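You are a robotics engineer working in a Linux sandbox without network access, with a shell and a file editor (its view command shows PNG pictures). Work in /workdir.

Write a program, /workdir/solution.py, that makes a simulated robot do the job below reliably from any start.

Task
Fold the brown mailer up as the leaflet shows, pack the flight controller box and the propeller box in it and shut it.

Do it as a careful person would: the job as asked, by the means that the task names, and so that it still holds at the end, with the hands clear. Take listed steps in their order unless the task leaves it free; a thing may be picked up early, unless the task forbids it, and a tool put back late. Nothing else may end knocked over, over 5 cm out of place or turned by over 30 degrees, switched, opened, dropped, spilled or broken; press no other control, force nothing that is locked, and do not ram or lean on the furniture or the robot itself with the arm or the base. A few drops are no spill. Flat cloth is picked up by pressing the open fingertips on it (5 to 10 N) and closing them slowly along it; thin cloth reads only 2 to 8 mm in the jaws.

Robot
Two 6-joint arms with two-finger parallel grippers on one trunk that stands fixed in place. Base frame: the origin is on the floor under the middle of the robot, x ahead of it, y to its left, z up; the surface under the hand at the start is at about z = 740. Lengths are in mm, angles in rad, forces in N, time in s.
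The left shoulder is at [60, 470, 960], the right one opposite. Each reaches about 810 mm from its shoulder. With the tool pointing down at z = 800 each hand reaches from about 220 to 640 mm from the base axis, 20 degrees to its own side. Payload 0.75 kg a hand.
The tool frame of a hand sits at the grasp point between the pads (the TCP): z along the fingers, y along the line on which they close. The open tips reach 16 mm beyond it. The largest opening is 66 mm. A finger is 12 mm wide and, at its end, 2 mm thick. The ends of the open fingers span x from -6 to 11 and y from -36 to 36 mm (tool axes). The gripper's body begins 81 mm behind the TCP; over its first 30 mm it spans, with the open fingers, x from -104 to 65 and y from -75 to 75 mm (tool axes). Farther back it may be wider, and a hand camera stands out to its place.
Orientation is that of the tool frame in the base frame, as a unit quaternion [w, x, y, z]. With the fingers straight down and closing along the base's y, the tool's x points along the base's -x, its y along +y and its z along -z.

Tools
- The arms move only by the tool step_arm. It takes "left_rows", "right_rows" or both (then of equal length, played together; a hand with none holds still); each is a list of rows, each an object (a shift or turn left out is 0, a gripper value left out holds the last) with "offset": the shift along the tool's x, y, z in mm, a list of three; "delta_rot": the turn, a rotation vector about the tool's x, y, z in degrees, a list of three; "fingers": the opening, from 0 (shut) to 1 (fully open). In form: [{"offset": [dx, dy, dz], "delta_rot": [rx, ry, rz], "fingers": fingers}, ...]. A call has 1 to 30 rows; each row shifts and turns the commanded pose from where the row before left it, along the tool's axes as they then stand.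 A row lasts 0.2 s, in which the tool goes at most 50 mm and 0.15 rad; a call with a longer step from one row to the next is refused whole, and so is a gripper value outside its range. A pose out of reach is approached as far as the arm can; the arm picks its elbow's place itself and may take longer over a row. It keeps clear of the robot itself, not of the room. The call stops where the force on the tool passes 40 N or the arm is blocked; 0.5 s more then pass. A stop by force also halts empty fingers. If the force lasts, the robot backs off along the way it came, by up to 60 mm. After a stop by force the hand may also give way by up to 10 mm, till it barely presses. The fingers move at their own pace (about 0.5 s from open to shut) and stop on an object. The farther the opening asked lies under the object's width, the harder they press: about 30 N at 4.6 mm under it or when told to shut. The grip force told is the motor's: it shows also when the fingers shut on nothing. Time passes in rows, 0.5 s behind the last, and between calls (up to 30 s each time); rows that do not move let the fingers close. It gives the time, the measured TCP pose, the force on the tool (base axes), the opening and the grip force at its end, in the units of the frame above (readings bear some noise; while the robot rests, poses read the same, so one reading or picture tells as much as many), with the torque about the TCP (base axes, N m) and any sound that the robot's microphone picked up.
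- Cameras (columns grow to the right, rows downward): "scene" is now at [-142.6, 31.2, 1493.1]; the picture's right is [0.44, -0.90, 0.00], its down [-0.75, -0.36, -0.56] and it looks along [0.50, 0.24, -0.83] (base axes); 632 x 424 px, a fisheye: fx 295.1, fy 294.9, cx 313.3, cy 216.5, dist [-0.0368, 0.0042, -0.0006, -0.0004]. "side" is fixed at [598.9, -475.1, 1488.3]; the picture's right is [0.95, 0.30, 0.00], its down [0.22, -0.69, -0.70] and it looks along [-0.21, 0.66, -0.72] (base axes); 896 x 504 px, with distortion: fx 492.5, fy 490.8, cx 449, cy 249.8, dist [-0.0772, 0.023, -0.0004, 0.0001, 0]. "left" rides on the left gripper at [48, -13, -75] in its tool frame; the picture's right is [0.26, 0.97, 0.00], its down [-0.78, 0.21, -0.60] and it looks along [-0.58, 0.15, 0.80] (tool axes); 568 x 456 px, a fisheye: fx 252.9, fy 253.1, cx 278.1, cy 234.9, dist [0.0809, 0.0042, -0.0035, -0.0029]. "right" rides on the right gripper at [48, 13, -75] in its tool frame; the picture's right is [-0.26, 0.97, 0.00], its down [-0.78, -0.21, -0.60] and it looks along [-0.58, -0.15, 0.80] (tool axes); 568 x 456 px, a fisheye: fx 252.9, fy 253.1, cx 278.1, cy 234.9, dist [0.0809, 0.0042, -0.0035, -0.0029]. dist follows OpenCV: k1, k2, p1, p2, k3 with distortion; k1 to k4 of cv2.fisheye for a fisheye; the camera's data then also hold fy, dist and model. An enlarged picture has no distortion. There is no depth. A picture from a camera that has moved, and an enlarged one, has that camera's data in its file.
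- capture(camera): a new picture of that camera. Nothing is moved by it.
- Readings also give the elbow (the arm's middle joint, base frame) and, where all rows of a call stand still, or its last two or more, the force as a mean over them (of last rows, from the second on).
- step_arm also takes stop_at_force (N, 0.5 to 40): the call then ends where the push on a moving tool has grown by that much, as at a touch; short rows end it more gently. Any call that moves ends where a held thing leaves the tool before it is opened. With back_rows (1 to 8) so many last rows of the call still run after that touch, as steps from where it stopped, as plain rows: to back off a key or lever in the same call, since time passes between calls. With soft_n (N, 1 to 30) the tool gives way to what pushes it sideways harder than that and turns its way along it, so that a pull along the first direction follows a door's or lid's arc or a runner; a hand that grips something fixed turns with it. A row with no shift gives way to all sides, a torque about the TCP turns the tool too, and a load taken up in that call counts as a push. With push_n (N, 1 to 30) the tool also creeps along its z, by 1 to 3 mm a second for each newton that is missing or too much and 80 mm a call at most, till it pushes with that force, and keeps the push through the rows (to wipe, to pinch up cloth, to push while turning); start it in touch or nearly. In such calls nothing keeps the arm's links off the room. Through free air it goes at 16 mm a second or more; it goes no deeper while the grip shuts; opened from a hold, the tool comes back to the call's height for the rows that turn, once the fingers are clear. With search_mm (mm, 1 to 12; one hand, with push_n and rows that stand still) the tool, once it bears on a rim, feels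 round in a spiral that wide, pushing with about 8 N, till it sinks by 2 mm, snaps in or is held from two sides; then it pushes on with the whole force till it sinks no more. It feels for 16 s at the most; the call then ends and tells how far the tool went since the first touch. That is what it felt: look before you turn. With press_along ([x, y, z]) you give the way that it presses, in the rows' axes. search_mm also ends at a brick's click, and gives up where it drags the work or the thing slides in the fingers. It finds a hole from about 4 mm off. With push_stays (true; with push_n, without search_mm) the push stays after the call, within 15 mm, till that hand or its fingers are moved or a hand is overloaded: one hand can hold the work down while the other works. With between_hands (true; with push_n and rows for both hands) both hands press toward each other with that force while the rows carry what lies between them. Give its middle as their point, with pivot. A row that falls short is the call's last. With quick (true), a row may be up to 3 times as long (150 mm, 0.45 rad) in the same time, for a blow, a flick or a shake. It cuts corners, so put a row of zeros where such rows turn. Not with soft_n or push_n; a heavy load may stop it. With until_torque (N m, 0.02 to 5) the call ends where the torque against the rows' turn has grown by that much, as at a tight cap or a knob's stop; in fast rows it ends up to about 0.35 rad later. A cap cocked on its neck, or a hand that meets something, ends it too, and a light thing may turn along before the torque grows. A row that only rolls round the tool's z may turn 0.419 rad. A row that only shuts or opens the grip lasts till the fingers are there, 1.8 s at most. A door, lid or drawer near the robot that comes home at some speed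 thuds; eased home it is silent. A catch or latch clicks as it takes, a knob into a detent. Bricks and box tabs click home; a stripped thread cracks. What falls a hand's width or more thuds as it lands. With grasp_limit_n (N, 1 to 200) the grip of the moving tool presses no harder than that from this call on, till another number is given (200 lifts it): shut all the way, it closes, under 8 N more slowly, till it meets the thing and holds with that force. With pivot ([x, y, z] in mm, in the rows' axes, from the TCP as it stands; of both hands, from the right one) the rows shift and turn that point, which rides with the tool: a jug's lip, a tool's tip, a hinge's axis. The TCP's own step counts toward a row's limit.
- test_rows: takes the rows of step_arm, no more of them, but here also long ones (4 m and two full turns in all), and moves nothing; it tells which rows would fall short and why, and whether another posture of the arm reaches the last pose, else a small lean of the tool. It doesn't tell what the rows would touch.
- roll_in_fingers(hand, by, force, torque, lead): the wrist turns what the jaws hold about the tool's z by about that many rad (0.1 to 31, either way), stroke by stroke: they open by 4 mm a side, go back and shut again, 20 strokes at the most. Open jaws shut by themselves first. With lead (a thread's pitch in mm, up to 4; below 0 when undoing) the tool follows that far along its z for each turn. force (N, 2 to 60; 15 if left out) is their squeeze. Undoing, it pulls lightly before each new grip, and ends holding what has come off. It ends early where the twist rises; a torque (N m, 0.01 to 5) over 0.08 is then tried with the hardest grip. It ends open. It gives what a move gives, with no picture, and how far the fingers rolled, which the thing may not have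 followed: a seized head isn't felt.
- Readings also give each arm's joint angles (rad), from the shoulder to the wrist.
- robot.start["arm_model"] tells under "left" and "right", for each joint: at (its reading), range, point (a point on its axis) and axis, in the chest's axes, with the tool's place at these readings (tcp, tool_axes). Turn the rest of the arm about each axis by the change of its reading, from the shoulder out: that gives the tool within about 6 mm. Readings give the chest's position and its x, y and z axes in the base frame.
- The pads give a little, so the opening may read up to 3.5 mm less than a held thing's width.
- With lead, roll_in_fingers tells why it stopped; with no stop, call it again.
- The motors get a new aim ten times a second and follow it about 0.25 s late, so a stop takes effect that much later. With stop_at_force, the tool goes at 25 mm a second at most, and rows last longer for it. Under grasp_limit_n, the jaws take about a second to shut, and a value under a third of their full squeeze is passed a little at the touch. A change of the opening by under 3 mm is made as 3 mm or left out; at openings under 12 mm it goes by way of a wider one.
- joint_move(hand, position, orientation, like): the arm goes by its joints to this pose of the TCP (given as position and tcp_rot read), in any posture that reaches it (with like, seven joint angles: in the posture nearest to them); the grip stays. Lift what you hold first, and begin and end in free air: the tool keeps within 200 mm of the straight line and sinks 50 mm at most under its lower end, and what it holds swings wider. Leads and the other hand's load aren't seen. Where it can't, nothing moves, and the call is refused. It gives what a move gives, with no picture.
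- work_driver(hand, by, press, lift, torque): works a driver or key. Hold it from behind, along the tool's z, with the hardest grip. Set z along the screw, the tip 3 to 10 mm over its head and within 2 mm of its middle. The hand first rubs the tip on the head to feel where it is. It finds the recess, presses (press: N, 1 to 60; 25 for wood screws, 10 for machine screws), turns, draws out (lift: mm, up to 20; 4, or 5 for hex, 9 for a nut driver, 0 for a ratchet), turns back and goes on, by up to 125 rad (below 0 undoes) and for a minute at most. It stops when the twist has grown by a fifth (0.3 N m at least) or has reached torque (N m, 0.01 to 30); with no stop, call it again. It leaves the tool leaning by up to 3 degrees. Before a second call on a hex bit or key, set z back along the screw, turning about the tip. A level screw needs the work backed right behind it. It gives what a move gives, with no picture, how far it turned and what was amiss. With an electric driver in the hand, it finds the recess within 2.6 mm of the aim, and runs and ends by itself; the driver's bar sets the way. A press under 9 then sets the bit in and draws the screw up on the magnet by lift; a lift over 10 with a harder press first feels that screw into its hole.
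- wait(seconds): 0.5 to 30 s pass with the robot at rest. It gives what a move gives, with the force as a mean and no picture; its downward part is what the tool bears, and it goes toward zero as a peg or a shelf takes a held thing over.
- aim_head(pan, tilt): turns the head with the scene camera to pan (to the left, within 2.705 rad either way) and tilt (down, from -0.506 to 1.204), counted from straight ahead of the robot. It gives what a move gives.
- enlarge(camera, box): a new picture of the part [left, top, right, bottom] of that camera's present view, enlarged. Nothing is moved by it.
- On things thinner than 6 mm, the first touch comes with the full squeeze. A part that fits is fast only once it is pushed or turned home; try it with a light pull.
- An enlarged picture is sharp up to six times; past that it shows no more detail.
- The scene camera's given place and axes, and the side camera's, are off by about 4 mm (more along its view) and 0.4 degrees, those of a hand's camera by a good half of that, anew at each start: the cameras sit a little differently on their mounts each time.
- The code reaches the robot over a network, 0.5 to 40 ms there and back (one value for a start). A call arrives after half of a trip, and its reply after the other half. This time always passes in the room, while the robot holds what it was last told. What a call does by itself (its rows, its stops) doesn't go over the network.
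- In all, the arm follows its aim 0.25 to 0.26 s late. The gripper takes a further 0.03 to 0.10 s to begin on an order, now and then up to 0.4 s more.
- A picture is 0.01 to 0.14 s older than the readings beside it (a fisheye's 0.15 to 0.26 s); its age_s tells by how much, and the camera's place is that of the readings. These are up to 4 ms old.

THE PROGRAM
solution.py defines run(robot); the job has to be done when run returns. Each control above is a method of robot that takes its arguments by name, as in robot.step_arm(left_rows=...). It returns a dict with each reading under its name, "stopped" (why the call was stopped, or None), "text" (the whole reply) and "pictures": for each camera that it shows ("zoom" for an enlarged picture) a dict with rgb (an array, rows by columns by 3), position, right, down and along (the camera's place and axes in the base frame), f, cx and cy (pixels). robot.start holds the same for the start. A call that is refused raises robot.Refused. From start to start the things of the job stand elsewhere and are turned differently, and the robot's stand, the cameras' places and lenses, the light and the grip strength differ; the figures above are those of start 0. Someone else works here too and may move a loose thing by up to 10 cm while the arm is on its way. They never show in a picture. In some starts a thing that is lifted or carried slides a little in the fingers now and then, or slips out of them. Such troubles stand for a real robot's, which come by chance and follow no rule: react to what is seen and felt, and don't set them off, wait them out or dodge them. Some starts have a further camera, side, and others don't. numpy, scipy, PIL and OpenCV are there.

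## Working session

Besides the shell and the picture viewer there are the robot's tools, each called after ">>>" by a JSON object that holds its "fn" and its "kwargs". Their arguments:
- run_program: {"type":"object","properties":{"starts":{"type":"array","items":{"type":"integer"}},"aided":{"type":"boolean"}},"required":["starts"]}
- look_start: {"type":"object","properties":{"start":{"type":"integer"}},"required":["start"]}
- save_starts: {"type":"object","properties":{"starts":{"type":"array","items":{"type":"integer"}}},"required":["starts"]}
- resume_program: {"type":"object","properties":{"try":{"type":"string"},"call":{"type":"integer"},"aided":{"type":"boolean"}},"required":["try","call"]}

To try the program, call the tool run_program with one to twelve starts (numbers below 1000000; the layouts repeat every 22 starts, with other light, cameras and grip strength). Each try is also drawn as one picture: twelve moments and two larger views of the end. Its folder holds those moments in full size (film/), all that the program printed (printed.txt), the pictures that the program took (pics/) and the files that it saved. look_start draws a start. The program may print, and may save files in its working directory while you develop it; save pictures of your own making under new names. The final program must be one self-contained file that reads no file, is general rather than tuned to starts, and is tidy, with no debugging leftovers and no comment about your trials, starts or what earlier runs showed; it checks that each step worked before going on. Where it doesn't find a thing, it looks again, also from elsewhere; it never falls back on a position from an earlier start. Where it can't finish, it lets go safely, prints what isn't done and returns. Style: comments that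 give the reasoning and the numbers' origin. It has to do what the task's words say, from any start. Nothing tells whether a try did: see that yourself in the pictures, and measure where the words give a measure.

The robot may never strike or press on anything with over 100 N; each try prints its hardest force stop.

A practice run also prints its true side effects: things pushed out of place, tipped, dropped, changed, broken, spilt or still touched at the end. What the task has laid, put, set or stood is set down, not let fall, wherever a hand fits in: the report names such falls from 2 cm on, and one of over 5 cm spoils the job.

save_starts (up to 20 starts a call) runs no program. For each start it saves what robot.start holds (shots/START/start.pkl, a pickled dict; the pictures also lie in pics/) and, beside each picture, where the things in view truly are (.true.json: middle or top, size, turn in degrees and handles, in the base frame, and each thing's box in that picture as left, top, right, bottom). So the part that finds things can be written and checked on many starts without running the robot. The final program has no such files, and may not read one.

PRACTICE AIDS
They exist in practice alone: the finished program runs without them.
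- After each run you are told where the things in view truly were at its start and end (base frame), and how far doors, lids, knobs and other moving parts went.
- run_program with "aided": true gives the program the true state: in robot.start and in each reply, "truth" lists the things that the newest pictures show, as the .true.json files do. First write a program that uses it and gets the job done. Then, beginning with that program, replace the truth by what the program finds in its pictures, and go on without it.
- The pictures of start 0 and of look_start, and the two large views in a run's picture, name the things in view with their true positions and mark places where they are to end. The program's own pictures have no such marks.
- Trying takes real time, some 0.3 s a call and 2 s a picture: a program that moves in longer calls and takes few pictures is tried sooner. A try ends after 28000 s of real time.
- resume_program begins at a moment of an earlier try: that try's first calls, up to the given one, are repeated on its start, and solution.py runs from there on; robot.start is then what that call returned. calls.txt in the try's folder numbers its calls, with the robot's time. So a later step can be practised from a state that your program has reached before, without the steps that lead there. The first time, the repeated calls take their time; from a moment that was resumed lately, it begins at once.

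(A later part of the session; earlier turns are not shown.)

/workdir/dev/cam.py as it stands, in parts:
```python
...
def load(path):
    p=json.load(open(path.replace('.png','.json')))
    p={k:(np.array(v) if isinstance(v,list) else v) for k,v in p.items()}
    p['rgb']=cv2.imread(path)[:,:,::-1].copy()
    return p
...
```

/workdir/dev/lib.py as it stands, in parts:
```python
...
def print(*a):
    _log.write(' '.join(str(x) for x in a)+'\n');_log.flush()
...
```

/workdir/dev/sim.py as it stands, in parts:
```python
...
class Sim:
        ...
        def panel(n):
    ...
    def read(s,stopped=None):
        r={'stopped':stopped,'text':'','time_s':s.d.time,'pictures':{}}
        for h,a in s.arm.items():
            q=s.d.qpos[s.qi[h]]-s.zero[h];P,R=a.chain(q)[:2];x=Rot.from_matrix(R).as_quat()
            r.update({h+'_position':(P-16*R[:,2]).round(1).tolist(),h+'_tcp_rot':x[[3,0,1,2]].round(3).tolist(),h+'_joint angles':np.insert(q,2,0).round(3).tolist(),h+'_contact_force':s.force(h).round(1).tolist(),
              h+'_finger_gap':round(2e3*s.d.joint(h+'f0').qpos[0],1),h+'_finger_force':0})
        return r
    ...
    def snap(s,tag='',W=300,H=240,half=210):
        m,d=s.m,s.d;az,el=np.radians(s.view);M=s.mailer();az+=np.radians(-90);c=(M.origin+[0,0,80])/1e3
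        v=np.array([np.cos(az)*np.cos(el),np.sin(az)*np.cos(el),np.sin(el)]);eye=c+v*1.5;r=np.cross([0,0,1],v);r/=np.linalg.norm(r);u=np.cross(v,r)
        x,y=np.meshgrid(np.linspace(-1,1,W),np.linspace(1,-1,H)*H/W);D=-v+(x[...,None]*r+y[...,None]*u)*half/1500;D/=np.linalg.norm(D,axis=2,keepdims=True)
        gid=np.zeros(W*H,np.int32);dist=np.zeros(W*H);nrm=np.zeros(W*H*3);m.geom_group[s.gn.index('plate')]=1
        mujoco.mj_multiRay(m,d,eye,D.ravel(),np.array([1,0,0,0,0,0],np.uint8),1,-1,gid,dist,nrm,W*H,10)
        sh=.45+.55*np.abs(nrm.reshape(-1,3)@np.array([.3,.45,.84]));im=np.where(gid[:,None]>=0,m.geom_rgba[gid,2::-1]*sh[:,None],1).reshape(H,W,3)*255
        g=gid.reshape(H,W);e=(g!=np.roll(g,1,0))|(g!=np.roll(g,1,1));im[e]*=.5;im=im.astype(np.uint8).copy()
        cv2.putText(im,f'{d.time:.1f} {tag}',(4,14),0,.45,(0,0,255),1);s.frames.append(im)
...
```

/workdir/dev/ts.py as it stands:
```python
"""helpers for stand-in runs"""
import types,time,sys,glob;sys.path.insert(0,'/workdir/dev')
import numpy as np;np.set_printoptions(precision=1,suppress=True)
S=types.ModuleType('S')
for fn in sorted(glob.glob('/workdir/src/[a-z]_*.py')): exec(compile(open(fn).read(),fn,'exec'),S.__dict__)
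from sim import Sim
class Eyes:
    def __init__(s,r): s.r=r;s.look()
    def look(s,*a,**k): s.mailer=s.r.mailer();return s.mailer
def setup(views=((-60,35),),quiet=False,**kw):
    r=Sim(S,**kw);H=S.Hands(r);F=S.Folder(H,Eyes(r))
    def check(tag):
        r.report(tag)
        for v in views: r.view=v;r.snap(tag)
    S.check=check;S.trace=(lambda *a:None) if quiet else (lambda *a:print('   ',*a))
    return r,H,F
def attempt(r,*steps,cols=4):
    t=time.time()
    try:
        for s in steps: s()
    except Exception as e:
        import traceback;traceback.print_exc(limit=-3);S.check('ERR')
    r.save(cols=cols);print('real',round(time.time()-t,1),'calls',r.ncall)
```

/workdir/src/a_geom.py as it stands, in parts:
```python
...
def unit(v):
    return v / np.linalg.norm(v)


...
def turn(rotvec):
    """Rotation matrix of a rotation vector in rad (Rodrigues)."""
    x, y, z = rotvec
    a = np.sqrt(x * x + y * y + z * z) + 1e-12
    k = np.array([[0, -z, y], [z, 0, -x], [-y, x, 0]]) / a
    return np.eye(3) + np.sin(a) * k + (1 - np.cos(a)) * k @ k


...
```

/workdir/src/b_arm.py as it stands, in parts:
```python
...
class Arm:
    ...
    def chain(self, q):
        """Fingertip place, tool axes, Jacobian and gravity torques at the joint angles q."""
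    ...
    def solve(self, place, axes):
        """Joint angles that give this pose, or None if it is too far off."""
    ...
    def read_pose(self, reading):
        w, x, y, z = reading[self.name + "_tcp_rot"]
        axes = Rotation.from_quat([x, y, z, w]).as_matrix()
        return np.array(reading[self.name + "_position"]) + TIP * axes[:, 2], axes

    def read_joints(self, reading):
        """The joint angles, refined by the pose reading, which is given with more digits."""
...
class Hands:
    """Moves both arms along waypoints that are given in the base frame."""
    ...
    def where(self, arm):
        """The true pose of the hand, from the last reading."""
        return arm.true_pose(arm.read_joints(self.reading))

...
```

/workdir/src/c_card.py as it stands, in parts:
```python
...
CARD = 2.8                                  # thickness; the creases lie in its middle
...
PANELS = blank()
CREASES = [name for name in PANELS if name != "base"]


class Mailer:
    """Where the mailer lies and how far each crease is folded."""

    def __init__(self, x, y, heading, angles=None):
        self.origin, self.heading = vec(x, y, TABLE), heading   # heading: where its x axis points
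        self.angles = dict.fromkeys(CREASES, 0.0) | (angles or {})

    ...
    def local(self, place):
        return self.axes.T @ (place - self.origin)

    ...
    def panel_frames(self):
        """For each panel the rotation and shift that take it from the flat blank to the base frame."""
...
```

View /workdir/view/s.png

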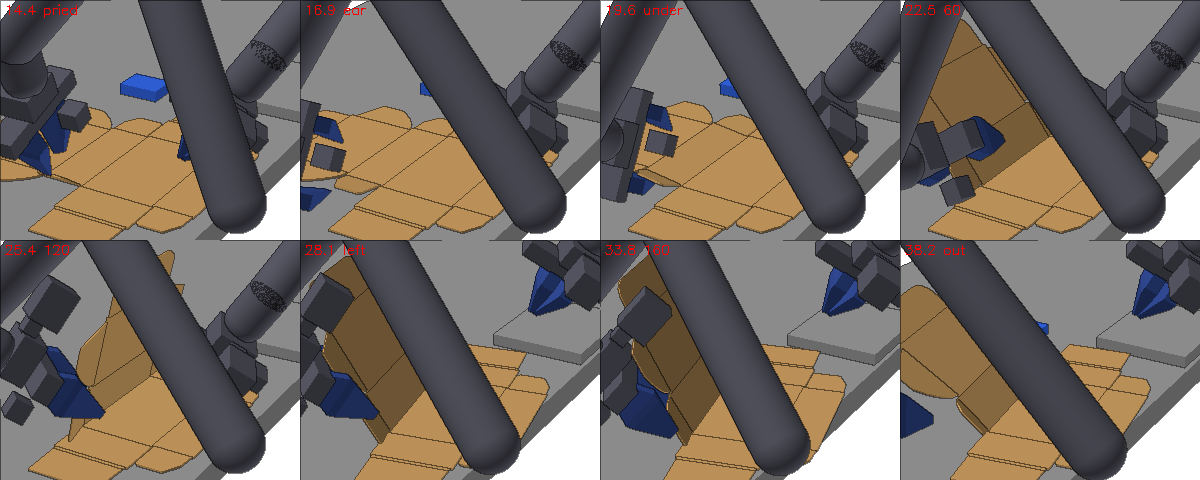

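```bash
cd /workdir && sed -i "s/m.geom_group\[s.gn.index('plate')\]=1/m.geom_group[[i for i,n in enumerate(s.gn) if n.endswith(('plate','upper','forearm'))]]=1/" dev/sim.py && cat > src/d_eyes.py <<'EOF'

# ---------------------------------------------------------------------------------------------
# Seeing. The mailer's outline is fitted to the edges in the pictures. While the blank lies flat it
# also serves as a target that calibrates the joints and the cameras' mounts.
# ---------------------------------------------------------------------------------------------
# Spread of the unknowns: per arm six joint zeros and the camera's mount (shift, turn), then the
# head camera's mount. The joint zeros make up the "2 to 6 degrees" of the robot's description.
ARM_SPREAD = np.r_[0.03, 0.01, 0.01, 0.07, 0.03, 0.07, [2.5] * 3, [0.003] * 3]
SETUP_SPREAD = np.r_[ARM_SPREAD, ARM_SPREAD, [5.0] * 3, [0.007] * 3]
PICTURE_SPREAD = np.r_[[0.3] * 3, [0.001] * 3]          # what is left unexplained in a single picture


class View:
    """A picture with its lens, and the pose that its camera truly had."""

    def __init__(self, picture, arm=None, reading=None):
        self.picture, self.arm = picture, arm
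        self.q = arm.read_joints(reading) if arm else None
        self.read_tool = arm.read_pose(reading) if arm else None
        self.rgb = gaussian_filter(picture["rgb"].astype(np.float32), (0.7, 0.7, 0))
        self.warmth = self.rgb[..., 0] - self.rgb[..., 2]      # the card is orange, the room grey
        self.light = self.rgb.mean(axis=2)
        self.columns = slice(24, 30) if arm is None else slice(0, 12) if arm.side < 0 else slice(12, 24)

    def locate(self, setup, slack=np.zeros(6)):
        """Set the camera's pose; returns how it moves (shift, turn) with each unknown of the setup."""
        told = self.picture
        place, axes = np.array(told["position"]), np.array([told["right"], told["down"], told["along"]]).T
        own = setup[self.columns]
        if self.arm is None:
            place, axes, moves = place + own[:3], turn(own[3:]) @ axes, np.eye(6)
        else:
            read_tip, read_tool = self.read_tool
            tip, tool, jacobian, _ = self.arm.chain(self.q + own[:6])
            place = tip + tool @ (read_tool.T @ (place - read_tip) + own[6:9])
            axes = tool @ turn(own[9:]) @ read_tool.T @ axes
            jacobian[:3] += np.cross(jacobian[3:].T, place - tip).T
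            moves = np.hstack([jacobian, np.kron(np.eye(2), tool)])
        self.place, self.axes = place + slack[:3], turn(slack[3:]) @ axes
        return moves

    def project(self, points):
        told = self.picture
        x, y, z = np.moveaxis((points - self.place) @ self.axes, -1, 0)
        if told.get("model") == "fisheye":
            radius = np.hypot(x, y) + 1e-9
            angle = np.arctan2(radius, z)
            scale = angle * np.polyval(np.r_[told["dist"][::-1], 1], angle ** 2) / radius
        else:
            scale = 1 / np.maximum(z, 1e-3)
        return np.stack([told["cx"] + told["f"] * x * scale,
                         told["cy"] + told.get("fy", told["f"]) * y * scale], axis=-1)

    def shows(self, pixels, border=4):
        height, width = self.light.shape
        return np.all((pixels > border) & (pixels < vec(width, height) - 1 - border), axis=-1)

    @staticmethod
    def sample(image, pixels):
        return map_coordinates(image, [pixels[..., 1], pixels[..., 0]], order=1, mode="nearest")


def inside(outline, points, margin=0.0):
    """Which points lie within the outline's convex hull, or up to `margin` outside it."""
    hull = cv2.convexHull(outline.astype(np.float32))[:, 0]
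    sides = np.roll(hull, -1, axis=0) - hull
    normals = np.c_[sides[:, 1], -sides[:, 0]] / np.linalg.norm(sides, axis=1)[:, None]
    return (points @ normals.T - np.sum(hull * normals, axis=1)).max(axis=-1) < margin


def rim_points(panel, spacing=5.0):
    """Points along a panel's outline on the flat blank, with the direction out of the panel at each."""
    points, normals = [], []
    corners = panel.outline
    sense = np.sign(cv2.contourArea(corners.astype(np.float32), oriented=True))
    for a, b in zip(corners, np.roll(corners, -1, axis=0)):
        count = int(np.linalg.norm(b - a) / spacing) if np.linalg.norm(b - a) > 8 else 0
        for share in (np.arange(count) + 0.5) / max(count, 1):
            points.append(vec(*(a + share * (b - a)), CARD / 2))
            normals.append(sense * np.cross(unit(vec(*(b - a), 0)), Z))
    return np.array(points), np.array(normals)


RIMS = {name: rim_points(panel) for name, panel in PANELS.items()}


def depth_of_card(frames, eye, points):
    """For the ray from the eye through each point: at what multiple of that way it first meets card."""
    nearest = np.full(len(points), np.inf)
    for name, (rotation, shift) in frames.items():
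        start, rays = (eye - shift) @ rotation, (points - eye) @ rotation
        share = (CARD / 2 - start[2]) / (rays[:, 2] + 1e-12)
        hit = (share > 0) & inside(PANELS[name].outline, start[:2] + share[:, None] * rays[:, :2], 0.3)
        nearest = np.where(hit, np.minimum(nearest, share), nearest)
    return nearest


class Edges:
    """The parts of the mailer's outline that a view should show, and where the picture has them."""

    def __init__(self, mailer, view, names=PANELS):
        frames = mailer.panel_frames()
        owner, points, outward, across = [], [], [], []
        for name in names:
            rotation, shift = frames[name]
            owner += [name] * len(RIMS[name][0])
            points.append(RIMS[name][0] @ rotation.T + shift)
            outward.append(RIMS[name][1] @ rotation.T)
            across.append(np.tile(rotation[:, 2], (len(points[-1]), 1)))
        points, outward, across = map(np.vstack, (points, outward, across))
        # Of the two corners of a card's edge, the one that lies farther out is its silhouette.
        sight = points - view.place
        distance = np.linalg.norm(sight, axis=1)
        out = np.cross(np.cross(outward, across), sight)
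        out *= (np.sign(np.sum(out * outward, axis=1)) / np.linalg.norm(out, axis=1))[:, None]
        points = points + across * np.sign(np.sum(out * across, axis=1))[:, None] * CARD / 2
        # An edge shows if what lies just beyond it is the room, or other card well behind it.
        beyond = (depth_of_card(frames, view.place, points + 2.5 * out) - 1) * distance
        hidden = (depth_of_card(frames, view.place, points - 1.0 * out) - 1) * distance < -12
        pixels = view.project(points)
        keep = (beyond > 12) & ~hidden & view.shows(pixels)
        self.view, self.owner = view, np.array(owner)[keep]
        self.points, self.pixels, self.on_card = points[keep], pixels[keep], np.isfinite(beyond[keep])
        along = view.project(self.points + np.cross(outward, across)[keep]) - self.pixels
        normals = np.c_[along[:, 1], -along[:, 0]] / np.linalg.norm(along, axis=1)[:, None]
        outwards = np.sum(normals * (view.project(self.points + out[keep]) - self.pixels), axis=1)
        self.normals, self.scale = normals * np.sign(outwards)[:, None], np.abs(outwards)   # px per mm

    def contrast(self, reach):
        """Edge strength across each edge point, every half pixel up to `reach` pixels either way, and
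        whether the robot, which is nearly black, is in the way there."""
        steps = np.arange(-reach - 3, reach + 3.01, 0.5)
        probes = self.pixels[:, None] + steps[None, :, None] * self.normals[:, None]
        warmth, light = View.sample(self.view.warmth, probes), View.sample(self.view.light, probes)
        strength = warmth[:, 4:-8] - warmth[:, 8:-4]
        strength[self.on_card] = 1.5 * np.abs(light[:, 4:-8] - light[:, 8:-4])[self.on_card]
        dark = np.minimum(light[:, 12:], light[:, :-12]) < 45
        return steps[6:-6], strength * ~dark, dark

    def search(self, reach_mm):
        """The offset in pixels of the best edge near each point, and whether there is one."""
        reach = np.clip(reach_mm * self.scale, 2.5, 40)
        steps, strength, _ = self.contrast(int(np.ceil(reach.max(initial=3))))
        nearness = np.maximum(0, 1 - 0.35 * (steps / reach[:, None]) ** 2) * (np.abs(steps) <= reach[:, None])
        rows, best = np.arange(len(reach)), np.clip(np.argmax(strength * nearness, axis=1), 1, len(steps) - 2)
        before, peak, after = (strength[rows, best + k] for k in (-1, 0, 1))
        fine = np.clip((before - after) / np.minimum(before - 2 * peak + after, -1e-6), -2, 2) / 4
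        return steps[best] + fine, (peak > 9) & (peak >= before) & (peak >= after)


def fit(mailer, views, setup, setup_weight, spread, reaches):
    """Least-squares fit of the mailer, and of the setup if its weight (inverse covariance) is given, to
    the edges in the views. spread is how far off each of x, y, heading and the creases may be at first.
    Returns the mailer, the setup, its new weight and the share of the outline that was found."""
    start = np.r_[setup, mailer.origin[:2], mailer.heading, [mailer.angles[c] for c in CREASES],
                  np.zeros(6 * len(views))]
    first_slack = len(start) - 6 * len(views)
    prior = np.diag(np.r_[np.full(30, 1e-7), spread, np.tile(PICTURE_SPREAD, len(views))] ** -2.0)
    if setup_weight is not None:
        prior[:30, :30] = setup_weight
    state = start.copy()
    for reach in reaches:
        mailer = Mailer(*state[30:33], dict(zip(CREASES, state[33:first_slack])))
        frames, blocks, offsets, widths, tally = mailer.panel_frames(), [], [], [], []
        for k, view in enumerate(views):
            slack = slice(first_slack + 6 * k, first_slack + 6 * k + 6)
            moves = view.locate(state[:30], state[slack])
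            edges = Edges(mailer, view)
            offset, found = edges.search(reach)
            # pull: how the edge moves across itself in the picture as its point moves in space
            pull = np.stack([np.sum((view.project(edges.points + 0.1 * axis) - edges.pixels) * edges.normals, axis=1)
                             for axis in (X, Y, Z)], axis=1) / 0.1
            block = np.zeros((len(pull), len(state)))
            block[:, slack] = -np.hstack([pull, np.cross(edges.points - view.place, pull)])
            block[:, view.columns] = block[:, slack] @ moves
            block[:, 30:32] = pull[:, :2]
            block[:, 32] = np.radians(np.cross(edges.points - mailer.origin, pull)[:, 2])
            for column, crease in enumerate(CREASES, 33):
                rotation, shift = frames[crease]
                lever = edges.points - (rotation @ PANELS[crease].pivot + shift)
                swing = np.radians(np.cross(lever, pull) @ (rotation @ PANELS[crease].axis))
                block[:, column] = swing * np.isin(edges.owner, CARRIED[crease])
            blocks.append(block[found])
            offsets.append(offset[found])
            widths.append(np.maximum(0.6, reach * edges.scale[found] / 5))
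            clear = ~edges.contrast(1)[2].any(axis=1) & ~edges.on_card
            tally.append((found & (np.abs(offset) < 1 + edges.scale))[clear])
        block, offset, width = np.vstack(blocks), np.concatenate(offsets), np.concatenate(widths)
        change = np.zeros(len(state))
        for _ in range(6):                  # Cauchy weights keep false edges from pulling
            weight = 1 / (width ** 2 + (offset - block @ change) ** 2) / 2
            normal = prior + (block.T * weight) @ block
            change = np.linalg.solve(normal, prior @ (start - state) + block.T @ (weight * offset))
        state = state + change
    mailer = Mailer(*state[30:33], dict(zip(CREASES, state[33:first_slack])))
    tally = np.concatenate(tally)
    return mailer, state[:30], np.linalg.inv(np.linalg.inv(normal)[:30, :30]), tally.sum() / (len(tally) + 10)

EOF
cat >> src/c_card.py <<'EOF'
EOF
python3 - <<'EOF'
s=open('/workdir/src/c_card.py').read()
s=s.replace('''CREASES = [name for name in PANELS if name != "base"]
''','''CREASES = [name for name in PANELS if name != "base"]


def carried_by(name):
    return [name] + [far for child in CREASES if PANELS[child].parent == name for far in carried_by(child)]


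CARRIED = {name: carried_by(name) for name in CREASES}      # the panels that turn with each crease
''')
open('/workdir/src/c_card.py','w').write(s)
EOF
cat > dev/v1.py <<'EOF'
from ts import *
from ts import S
import pickle
np.set_printoptions(linewidth=200)
for n in (6,7,10,21):
    D=pickle.load(open(f'/workdir/runs/022_start{n}/data.pkl','rb'));M=D['M'];H=S.Hands(types.SimpleNamespace(start=D['start']))
    m=S.Mailer(M[0][0],M[0][1],np.degrees(np.arctan2(M[1][1,0],M[1][0,0])))
    V=[S.View(d['pic'],getattr(H,d['h']),d['r']) for d in D['data']]
    def go(V):
        return S.fit(m,V,np.zeros(30),np.diag(S.SETUP_SPREAD**-2.),np.r_[5,5,1,[.01]*16],(25,16,10,6,4,2.5,2))
    t=time.time();m1,c,W,ok=go(V);print(n,round(time.time()-t,1),m.origin,m1.origin,round(m.heading,1),round(m1.heading,2),round(ok,2));print('  ',c[:24]*np.tile([1e3]*6+[1]*3+[1e3]*3,2))
    rng=np.random.default_rng(0)
    for k in(3,5):
        E=[]
        for rep in range(3):
            sub=[v for a in(H.left,H.right) for v in rng.choice([v for v in V if v.arm is a],k,replace=False)]
            m2,c2,W2,ok2=go(sub)
            E+=[m2.local(v.arm.chain(v.q+c2[v.columns][:6])[0])-m1.local(v.arm.chain(v.q+c[v.columns][:6])[0]) for v in V]
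        print('  k',k,'tip rms',np.sqrt(np.mean(np.square(E),0)),'max',np.abs(E).max(0),round(ok2,2))
EOF
cd dev; python3 v1.py
```

```text
6 3.9 [368. 106. 740.] [373.2 108.4 740. ] -114.0 -113.94 0.84
   [ 12.8   1.2   1.3 -44.7 -31.3 -70.2   4.5  -2.8   0.3  -7.3  -1.3   0.2 -19.6   1.4 -11.   59.9 -10.1  44.3   1.7   1.6  -2.8   3.    0.5   0. ]
  k 3 tip rms [0.7 0.6 0.7] max [1.5 1.5 1.3] 0.83
  k 5 tip rms [0.4 0.4 0.7] max [0.9 0.9 1.5] 0.84
7 3.9 [339. 153. 740.] [339.3 156.7 740. ] -92.0 -92.23 0.83
   [ -6.4  -0.3   1.6  -1.5   5.8 -22.8  -1.3   1.3  -1.4  -1.    2.6  -0.1 -21.8  -7.4   5.6  79.7  -8.9 -99.2  -3.3   1.1   2.3   3.2  -0.8  -0.2]
  k 3 tip rms [0.9 1.1 1.1] max [2.2 2.3 2.5] 0.83
  k 5 tip rms [0.6 0.5 0.4] max [1.5 0.9 0.8] 0.82
10 3.2 [332. 104. 740.] [336.  104.5 740. ] -94.0 -94.28 0.81
   [ -7.1  -4.6   8.3   5.9 -23.2 -28.6   0.    1.1  -3.7  -2.3  -0.1  -0.1 -13.1  -2.2   5.8  32.  -22.6 -59.1  -0.4   0.9  -1.3  -1.2  -1.2  -0.2]
  k 3 tip rms [0.7 0.4 1.4] max [3.  1.9 5.3] 0.82
  k 5 tip rms [0.3 0.3 0.4] max [1.2 1.  0.9] 0.79
21 2.3 [344. 130. 740.] [345.8 131.5 740. ] -83.0 -82.44 0.8
   [-41.8  -2.1  -1.2  87.5  24.3  11.3  -1.1   0.6   2.   -0.7   2.1   0.   -5.9  -3.9  -0.2  42.9 -24.2 -42.1  -0.1   2.7  -2.5   1.1   2.   -0.2]
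  k 3 tip rms [0.9 0.7 1.5] max [2.1 1.4 3.5] 0.81
  k 5 tip rms [0.5 0.4 0.7] max [1.1 0.8 1.4] 0.79
```

```bash
cd /workdir; ls; ls src dev runs | head -120
```

```text
__pycache__
dev
pics
runs
shots
solution.py
src
start0
view
dev:
cal.pkl
cam.py
dry.py
e1.py
e2.py
e3.py
e4.py
flat.py
geo0.py
grip.py
id1.py
id2.py
id3.py
id4.py
id5.py
id6.py
id7.py
lay.py
lib.py
lib2.py
mk.sh
mont.py
p1.py
plan.py
prim.py
sim.py
t0.py
t1.py
t2.py
ts.py
v.sh
v1.py

runs:
003_start0
004_start0
005_start0
006_start0
007_start0
008_start0
009_start0
010_start0
011_start0
011_start7
012_start0
012_start10
012_start21
012_start7
013_start3
014_start3
015_start3
016_start3
017_start3
018_start3
019_start3
020_start3
021_start3
022_start10
022_start21
022_start6
022_start7

src:
a_geom.py
b_arm.py
c_card.py
d_eyes.py
e_fold.py
```

```bash
cd /workdir; cat src/a_geom.py src/b_arm.py
```

```text
import numpy as np
import cv2
from scipy.ndimage import gaussian_filter, map_coordinates
from scipy.spatial.transform import Rotation

# ---------------------------------------------------------------------------------------------
# Small geometry helpers. Lengths are in mm; angles that describe the card or a hand's attitude
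# are in degrees, joint angles in rad.
# ---------------------------------------------------------------------------------------------
X, Y, Z = np.eye(3)
TABLE = 740.0


class Trouble(Exception):
    """A step did not work and cannot be put right."""


def vec(*numbers):
    return np.array(numbers, float)


def unit(v):
    return v / np.linalg.norm(v)


def cos(degrees):
    return np.cos(np.radians(degrees))


def sin(degrees):
    return np.sin(np.radians(degrees))


def wrap(degrees):
    return (degrees + 180) % 360 - 180


def blend(at, table):
    """Linear interpolation in a table that maps numbers to tuples."""
    return tuple(np.interp(at, list(table), column) for column in zip(*table.values()))


def turn(rotvec):
    """Rotation matrix of a rotation vector in rad (Rodrigues)."""
    x, y, z = rotvec
    a = np.sqrt(x * x + y * y + z * z) + 1e-12
    k = np.array([[0, -z, y], [z, 0, -x], [-y, x, 0]]) / a
    return np.eye(3) + np.sin(a) * k + (1 - np.cos(a)) * k @ k


def about(axis, degrees):
    return turn(axis * np.radians(degrees))


def rotvec_of(matrix):
    return Rotation.from_matrix(matrix).as_rotvec()


def attitude(azimuth, lean, spin):
    """Tool axes for a hand whose body leans by `lean` from the vertical toward `azimuth`.
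    Before it leans, its fingers point down and its camera lies toward `spin`."""
    upright = about(Z, spin) @ np.diag([1.0, -1.0, -1.0])
    return about(vec(-sin(azimuth), cos(azimuth), 0), lean) @ upright


# ---------------------------------------------------------------------------------------------
# The arms. All poses are those of the point midway between the fingertips.
# ---------------------------------------------------------------------------------------------
TIP = 16.0                                  # fingertips beyond the TCP
OPEN = 66.0                                 # largest opening
UPPER_ARM, FOREARM, HAND = vec(60, 0, 300), 300.0, 200.0 + TIP   # from robot.start["arm_model"]
# Joints: waist, shoulder, elbow, forearm roll, wrist pitch, wrist spin. The elbow and the wrist
# pitch are kept bent one way, which makes the inverse kinematics unique.
JOINT_RANGE = np.array([[-3.0, 3.0], [-1.8, 1.205], [0.3, 3.08], [-3.0, 3.0], [0.12, 2.17], [-3.02, 3.02]])
# The joints are springs with friction, and they sag. These figures (N m/rad; mrad; mrad per N m
# of gravity torque) come from comparing commanded with read joint angles.
STIFFNESS = vec(58, 330, 180, 40, 110, 10)
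DRAG, DRAG_UNDER_LOAD = vec(4.5, 0.3, 5.4, 2, 1.7, 3.8), vec(0, 1.4, 0.5, 0, 0, 0)
SAG = vec(0, 1.6, 1.7, 0, 5.8, 0)


class Pose:
    """A waypoint: fingertip place, tool axes, opening (None keeps it) and the force to exert."""

    def __init__(self, place, axes, gap=None, force=(0, 0, 0)):
        self.place, self.axes, self.gap = np.array(place, float), axes, gap
        self.force = np.array(force, float)


class Arm:
    """Kinematics of one arm, its calibration, and what it has last been told."""

    def __init__(self, name, reading):
        self.name, self.side = name, (1 if name == "right" else -1)
        self.shoulder = vec(60, -470 * self.side, 960)
        self.zero = np.zeros(6)             # true joint angles less the read ones
        self.restart(reading)

    def chain(self, q):
        """Fingertip place, tool axes, Jacobian and gravity torques at the joint angles q."""
        waist = turn(Z * self.side * q[0])
        upper = waist @ turn(Y * q[1])
        elbow = self.shoulder + upper @ UPPER_ARM
        fore = upper @ turn(Y * q[2]) @ turn(Z * self.side * q[3])
        wrist = elbow + FOREARM * fore[:, 2]
        axes = fore @ turn(Y * q[4]) @ turn(Z * self.side * q[5])
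        tip = wrist + HAND * axes[:, 2]
        spins = np.array([self.side * Z, waist[:, 1], waist[:, 1],
                          self.side * fore[:, 2], fore[:, 1], self.side * axes[:, 2]])
        pivots = np.array([self.shoulder, self.shoulder, elbow, wrist, wrist, wrist])
        jacobian = np.hstack([np.cross(spins, tip - pivots), spins]).T
        lifts = np.cross(spins, Z)
        torque = np.zeros(6)
        for joints, place, weight in ((2, elbow, 4), (3, wrist, 8), (6, wrist + 100 * axes[:, 2], 9)):
            torque[:joints] += weight * np.sum(lifts * (place - pivots), axis=1)[:joints] / 1000
        return tip, axes, jacobian, torque

    def solve(self, place, axes):
        """Joint angles that give this pose, or None if it is too far off."""
        d = place - HAND * axes[:, 2] - self.shoulder
        upper, crook = np.linalg.norm(UPPER_ARM), np.arctan2(UPPER_ARM[0], UPPER_ARM[2])
        c = (d @ d - upper ** 2 - FOREARM ** 2) / (2 * upper * FOREARM)
        if abs(c) > 1:
            return None
        bend, waist = np.arccos(c), np.arctan2(d[1], d[0])
        shoulder = (np.arctan2(np.hypot(d[0], d[1]), d[2]) - crook
                    - np.arctan2(FOREARM * np.sin(bend), upper + FOREARM * c))
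        m = (turn(Z * waist) @ turn(Y * (shoulder + bend + crook))).T @ axes
        return vec(self.side * waist, shoulder, bend + crook, self.side * np.arctan2(m[1, 2], m[0, 2]),
                   np.arccos(np.clip(m[2, 2], -1, 1)), self.side * np.arctan2(m[2, 1], -m[2, 0]))

    def joints_for(self, place, axes, margin=0.0):
        """Joint readings that put the hand truly at this pose, or None if it is out of reach."""
        q = self.solve(place, axes)
        if q is None:
            return None
        q = q - self.zero
        inside = np.all(q > JOINT_RANGE[:, 0] + margin) and np.all(q < JOINT_RANGE[:, 1] - margin)
        return q if inside else None

    def read_pose(self, reading):
        w, x, y, z = reading[self.name + "_tcp_rot"]
        axes = Rotation.from_quat([x, y, z, w]).as_matrix()
        return np.array(reading[self.name + "_position"]) + TIP * axes[:, 2], axes

    def read_joints(self, reading):
        """The joint angles, refined by the pose reading, which is given with more digits."""
        q = np.delete(reading[self.name + "_joint angles"], 2)
        place, axes = self.read_pose(reading)
        tip, tool, jacobian, _ = self.chain(q)
        miss = np.r_[place - tip, 200 * rotvec_of(axes @ tool.T)]
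        jacobian = jacobian * vec(1, 1, 1, 200, 200, 200)[:, None]
        return q + np.linalg.solve(jacobian.T @ jacobian + 400 * np.eye(6), jacobian.T @ miss)

    def true_pose(self, q):
        return self.chain(q + self.zero)[:2]

    def restart(self, reading):
        """Take the hand's present pose as the one that it was told to go to."""
        self.q, self.play, self.force = self.read_joints(reading), np.zeros(6), np.zeros(3)
        self.command = self.read_pose(reading)

    def aim(self):
        """The pose to command so that the soft joints come to rest at self.q and push with self.force."""
        _, _, jacobian, torque = self.chain(self.q)
        lead = (DRAG + DRAG_UNDER_LOAD * np.abs(torque)) * self.play - SAG * torque
        lead = lead + jacobian[:3].T @ self.force / STIFFNESS
        return self.chain(self.q + lead / 1000)[:2]

    def row_to(self, q, force, gap):
        """The row of step_arm that takes the hand on to the joint angles q."""
        # A joint's friction turns round as soon as it is driven 2 mrad the other way.
        drive = q - self.q + self.chain(q)[2][:3].T @ (force - self.force) / STIFFNESS / 1000
        self.q, self.force, self.play = q, force, np.clip(self.play + drive / 0.002, -1, 1)
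        (from_place, from_axes), (place, axes) = self.command, self.aim()
        self.command = place, axes
        shift = place - TIP * axes[:, 2] - from_place + TIP * from_axes[:, 2]
        row = {"offset": (from_axes.T @ shift).tolist(),
               "delta_rot": np.degrees(rotvec_of(from_axes.T @ axes)).tolist()}
        if gap is not None:
            row["fingers"] = float(np.clip(gap / OPEN, 0, 1))
        return row

    def trim(self, reading):
        """In free air, what the hand is off its aim is an error in our record of the command."""
        place, axes = self.read_pose(reading)
        want_place, want_axes = self.chain(self.q)[:2]
        slip = axes @ want_axes.T
        self.command = place + slip @ (self.command[0] - want_place), slip @ self.command[1]
        self.q = self.read_joints(reading)

    def way_to(self, pose, shares):
        """Joint angles along a straight line to the pose. In a large turn the tool's attitude follows
        the joints, so that none of them is wound past its stop."""
        start, start_axes = self.true_pose(self.q)
        end = self.joints_for(pose.place, pose.axes)
        swing = rotvec_of(pose.axes @ start_axes.T)
        way = []
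        for share in shares if end is not None else ():
            between = self.q + share * (end - self.q)
            by_joints = np.abs(end - self.q)[3:].max() > 0.8
            axes = self.true_pose(between)[1] if by_joints else turn(share * swing) @ start_axes
            q = self.joints_for(start + share * (pose.place - start), axes)
            way.append(q if q is not None else between)
        if not way:
            raise Trouble(f"the {self.name} hand cannot reach {np.round(pose.place)}")
        return way


class Hands:
    """Moves both arms along waypoints that are given in the base frame."""

    def __init__(self, robot):
        self.robot, self.reading = robot, robot.start
        self.left, self.right = Arm("left", robot.start), Arm("right", robot.start)

    def other(self, arm):
        return self.left if arm is self.right else self.right

    def where(self, arm):
        """The true pose of the hand, from the last reading."""
        return arm.true_pose(arm.read_joints(self.reading))

    def gap(self, arm):
        return self.reading[arm.name + "_finger_gap"]

    def wait(self, seconds):
        self.reading = self.robot.wait(seconds=seconds)

    def move(self, paths, step=32.0, trim=(), **options):
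        """paths maps arms to lists of waypoints, which the arms pass in step with each other; step is
        the travel per row (0.2 s). The arms in trim end in free air. Returns whether all rows ran."""
        rows = {arm: [] for arm in paths}
        for k in range(max(map(len, paths.values()))):
            goals = {arm: path[min(k, len(path) - 1)] for arm, path in paths.items()}
            count = max(self.rows_needed(arm, goal, step) for arm, goal in goals.items())
            shares = np.arange(1, count + 1) / count
            for arm, goal in goals.items():
                before = arm.force
                for share, q in zip(shares, arm.way_to(goal, shares)):
                    rows[arm].append(arm.row_to(q, before + share * (goal.force - before), goal.gap))
        for first in range(0, len(rows[arm]), 30):      # a call takes 30 rows
            part = {arm.name + "_rows": rows[arm][first:first + 30] for arm in rows}
            self.reading = self.robot.step_arm(**part, **options)
            if self.reading["stopped"]:
                for arm in rows:
                    arm.restart(self.reading)
                return False
        for arm in trim:
            arm.trim(self.reading)
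        return True

    @staticmethod
    def rows_needed(arm, goal, step):
        """Rows of at most `step` mm, 0.11 rad and 5 N leave room for the lead within a row's limits."""
        shares = np.arange(1, 9) / 8
        poses = [arm.chain(q)[:2] for q in [arm.q] + arm.way_to(goal, shares)]
        need = np.linalg.norm(goal.force - arm.force) / 5
        for (p0, r0), (p1, r1) in zip(poses, poses[1:]):
            need = max(need, 8 * np.linalg.norm(p1 - p0) / step, 8 * np.linalg.norm(rotvec_of(r1 @ r0.T)) / 0.11)
        return max(1, int(np.ceil(need - 0.05)))
```

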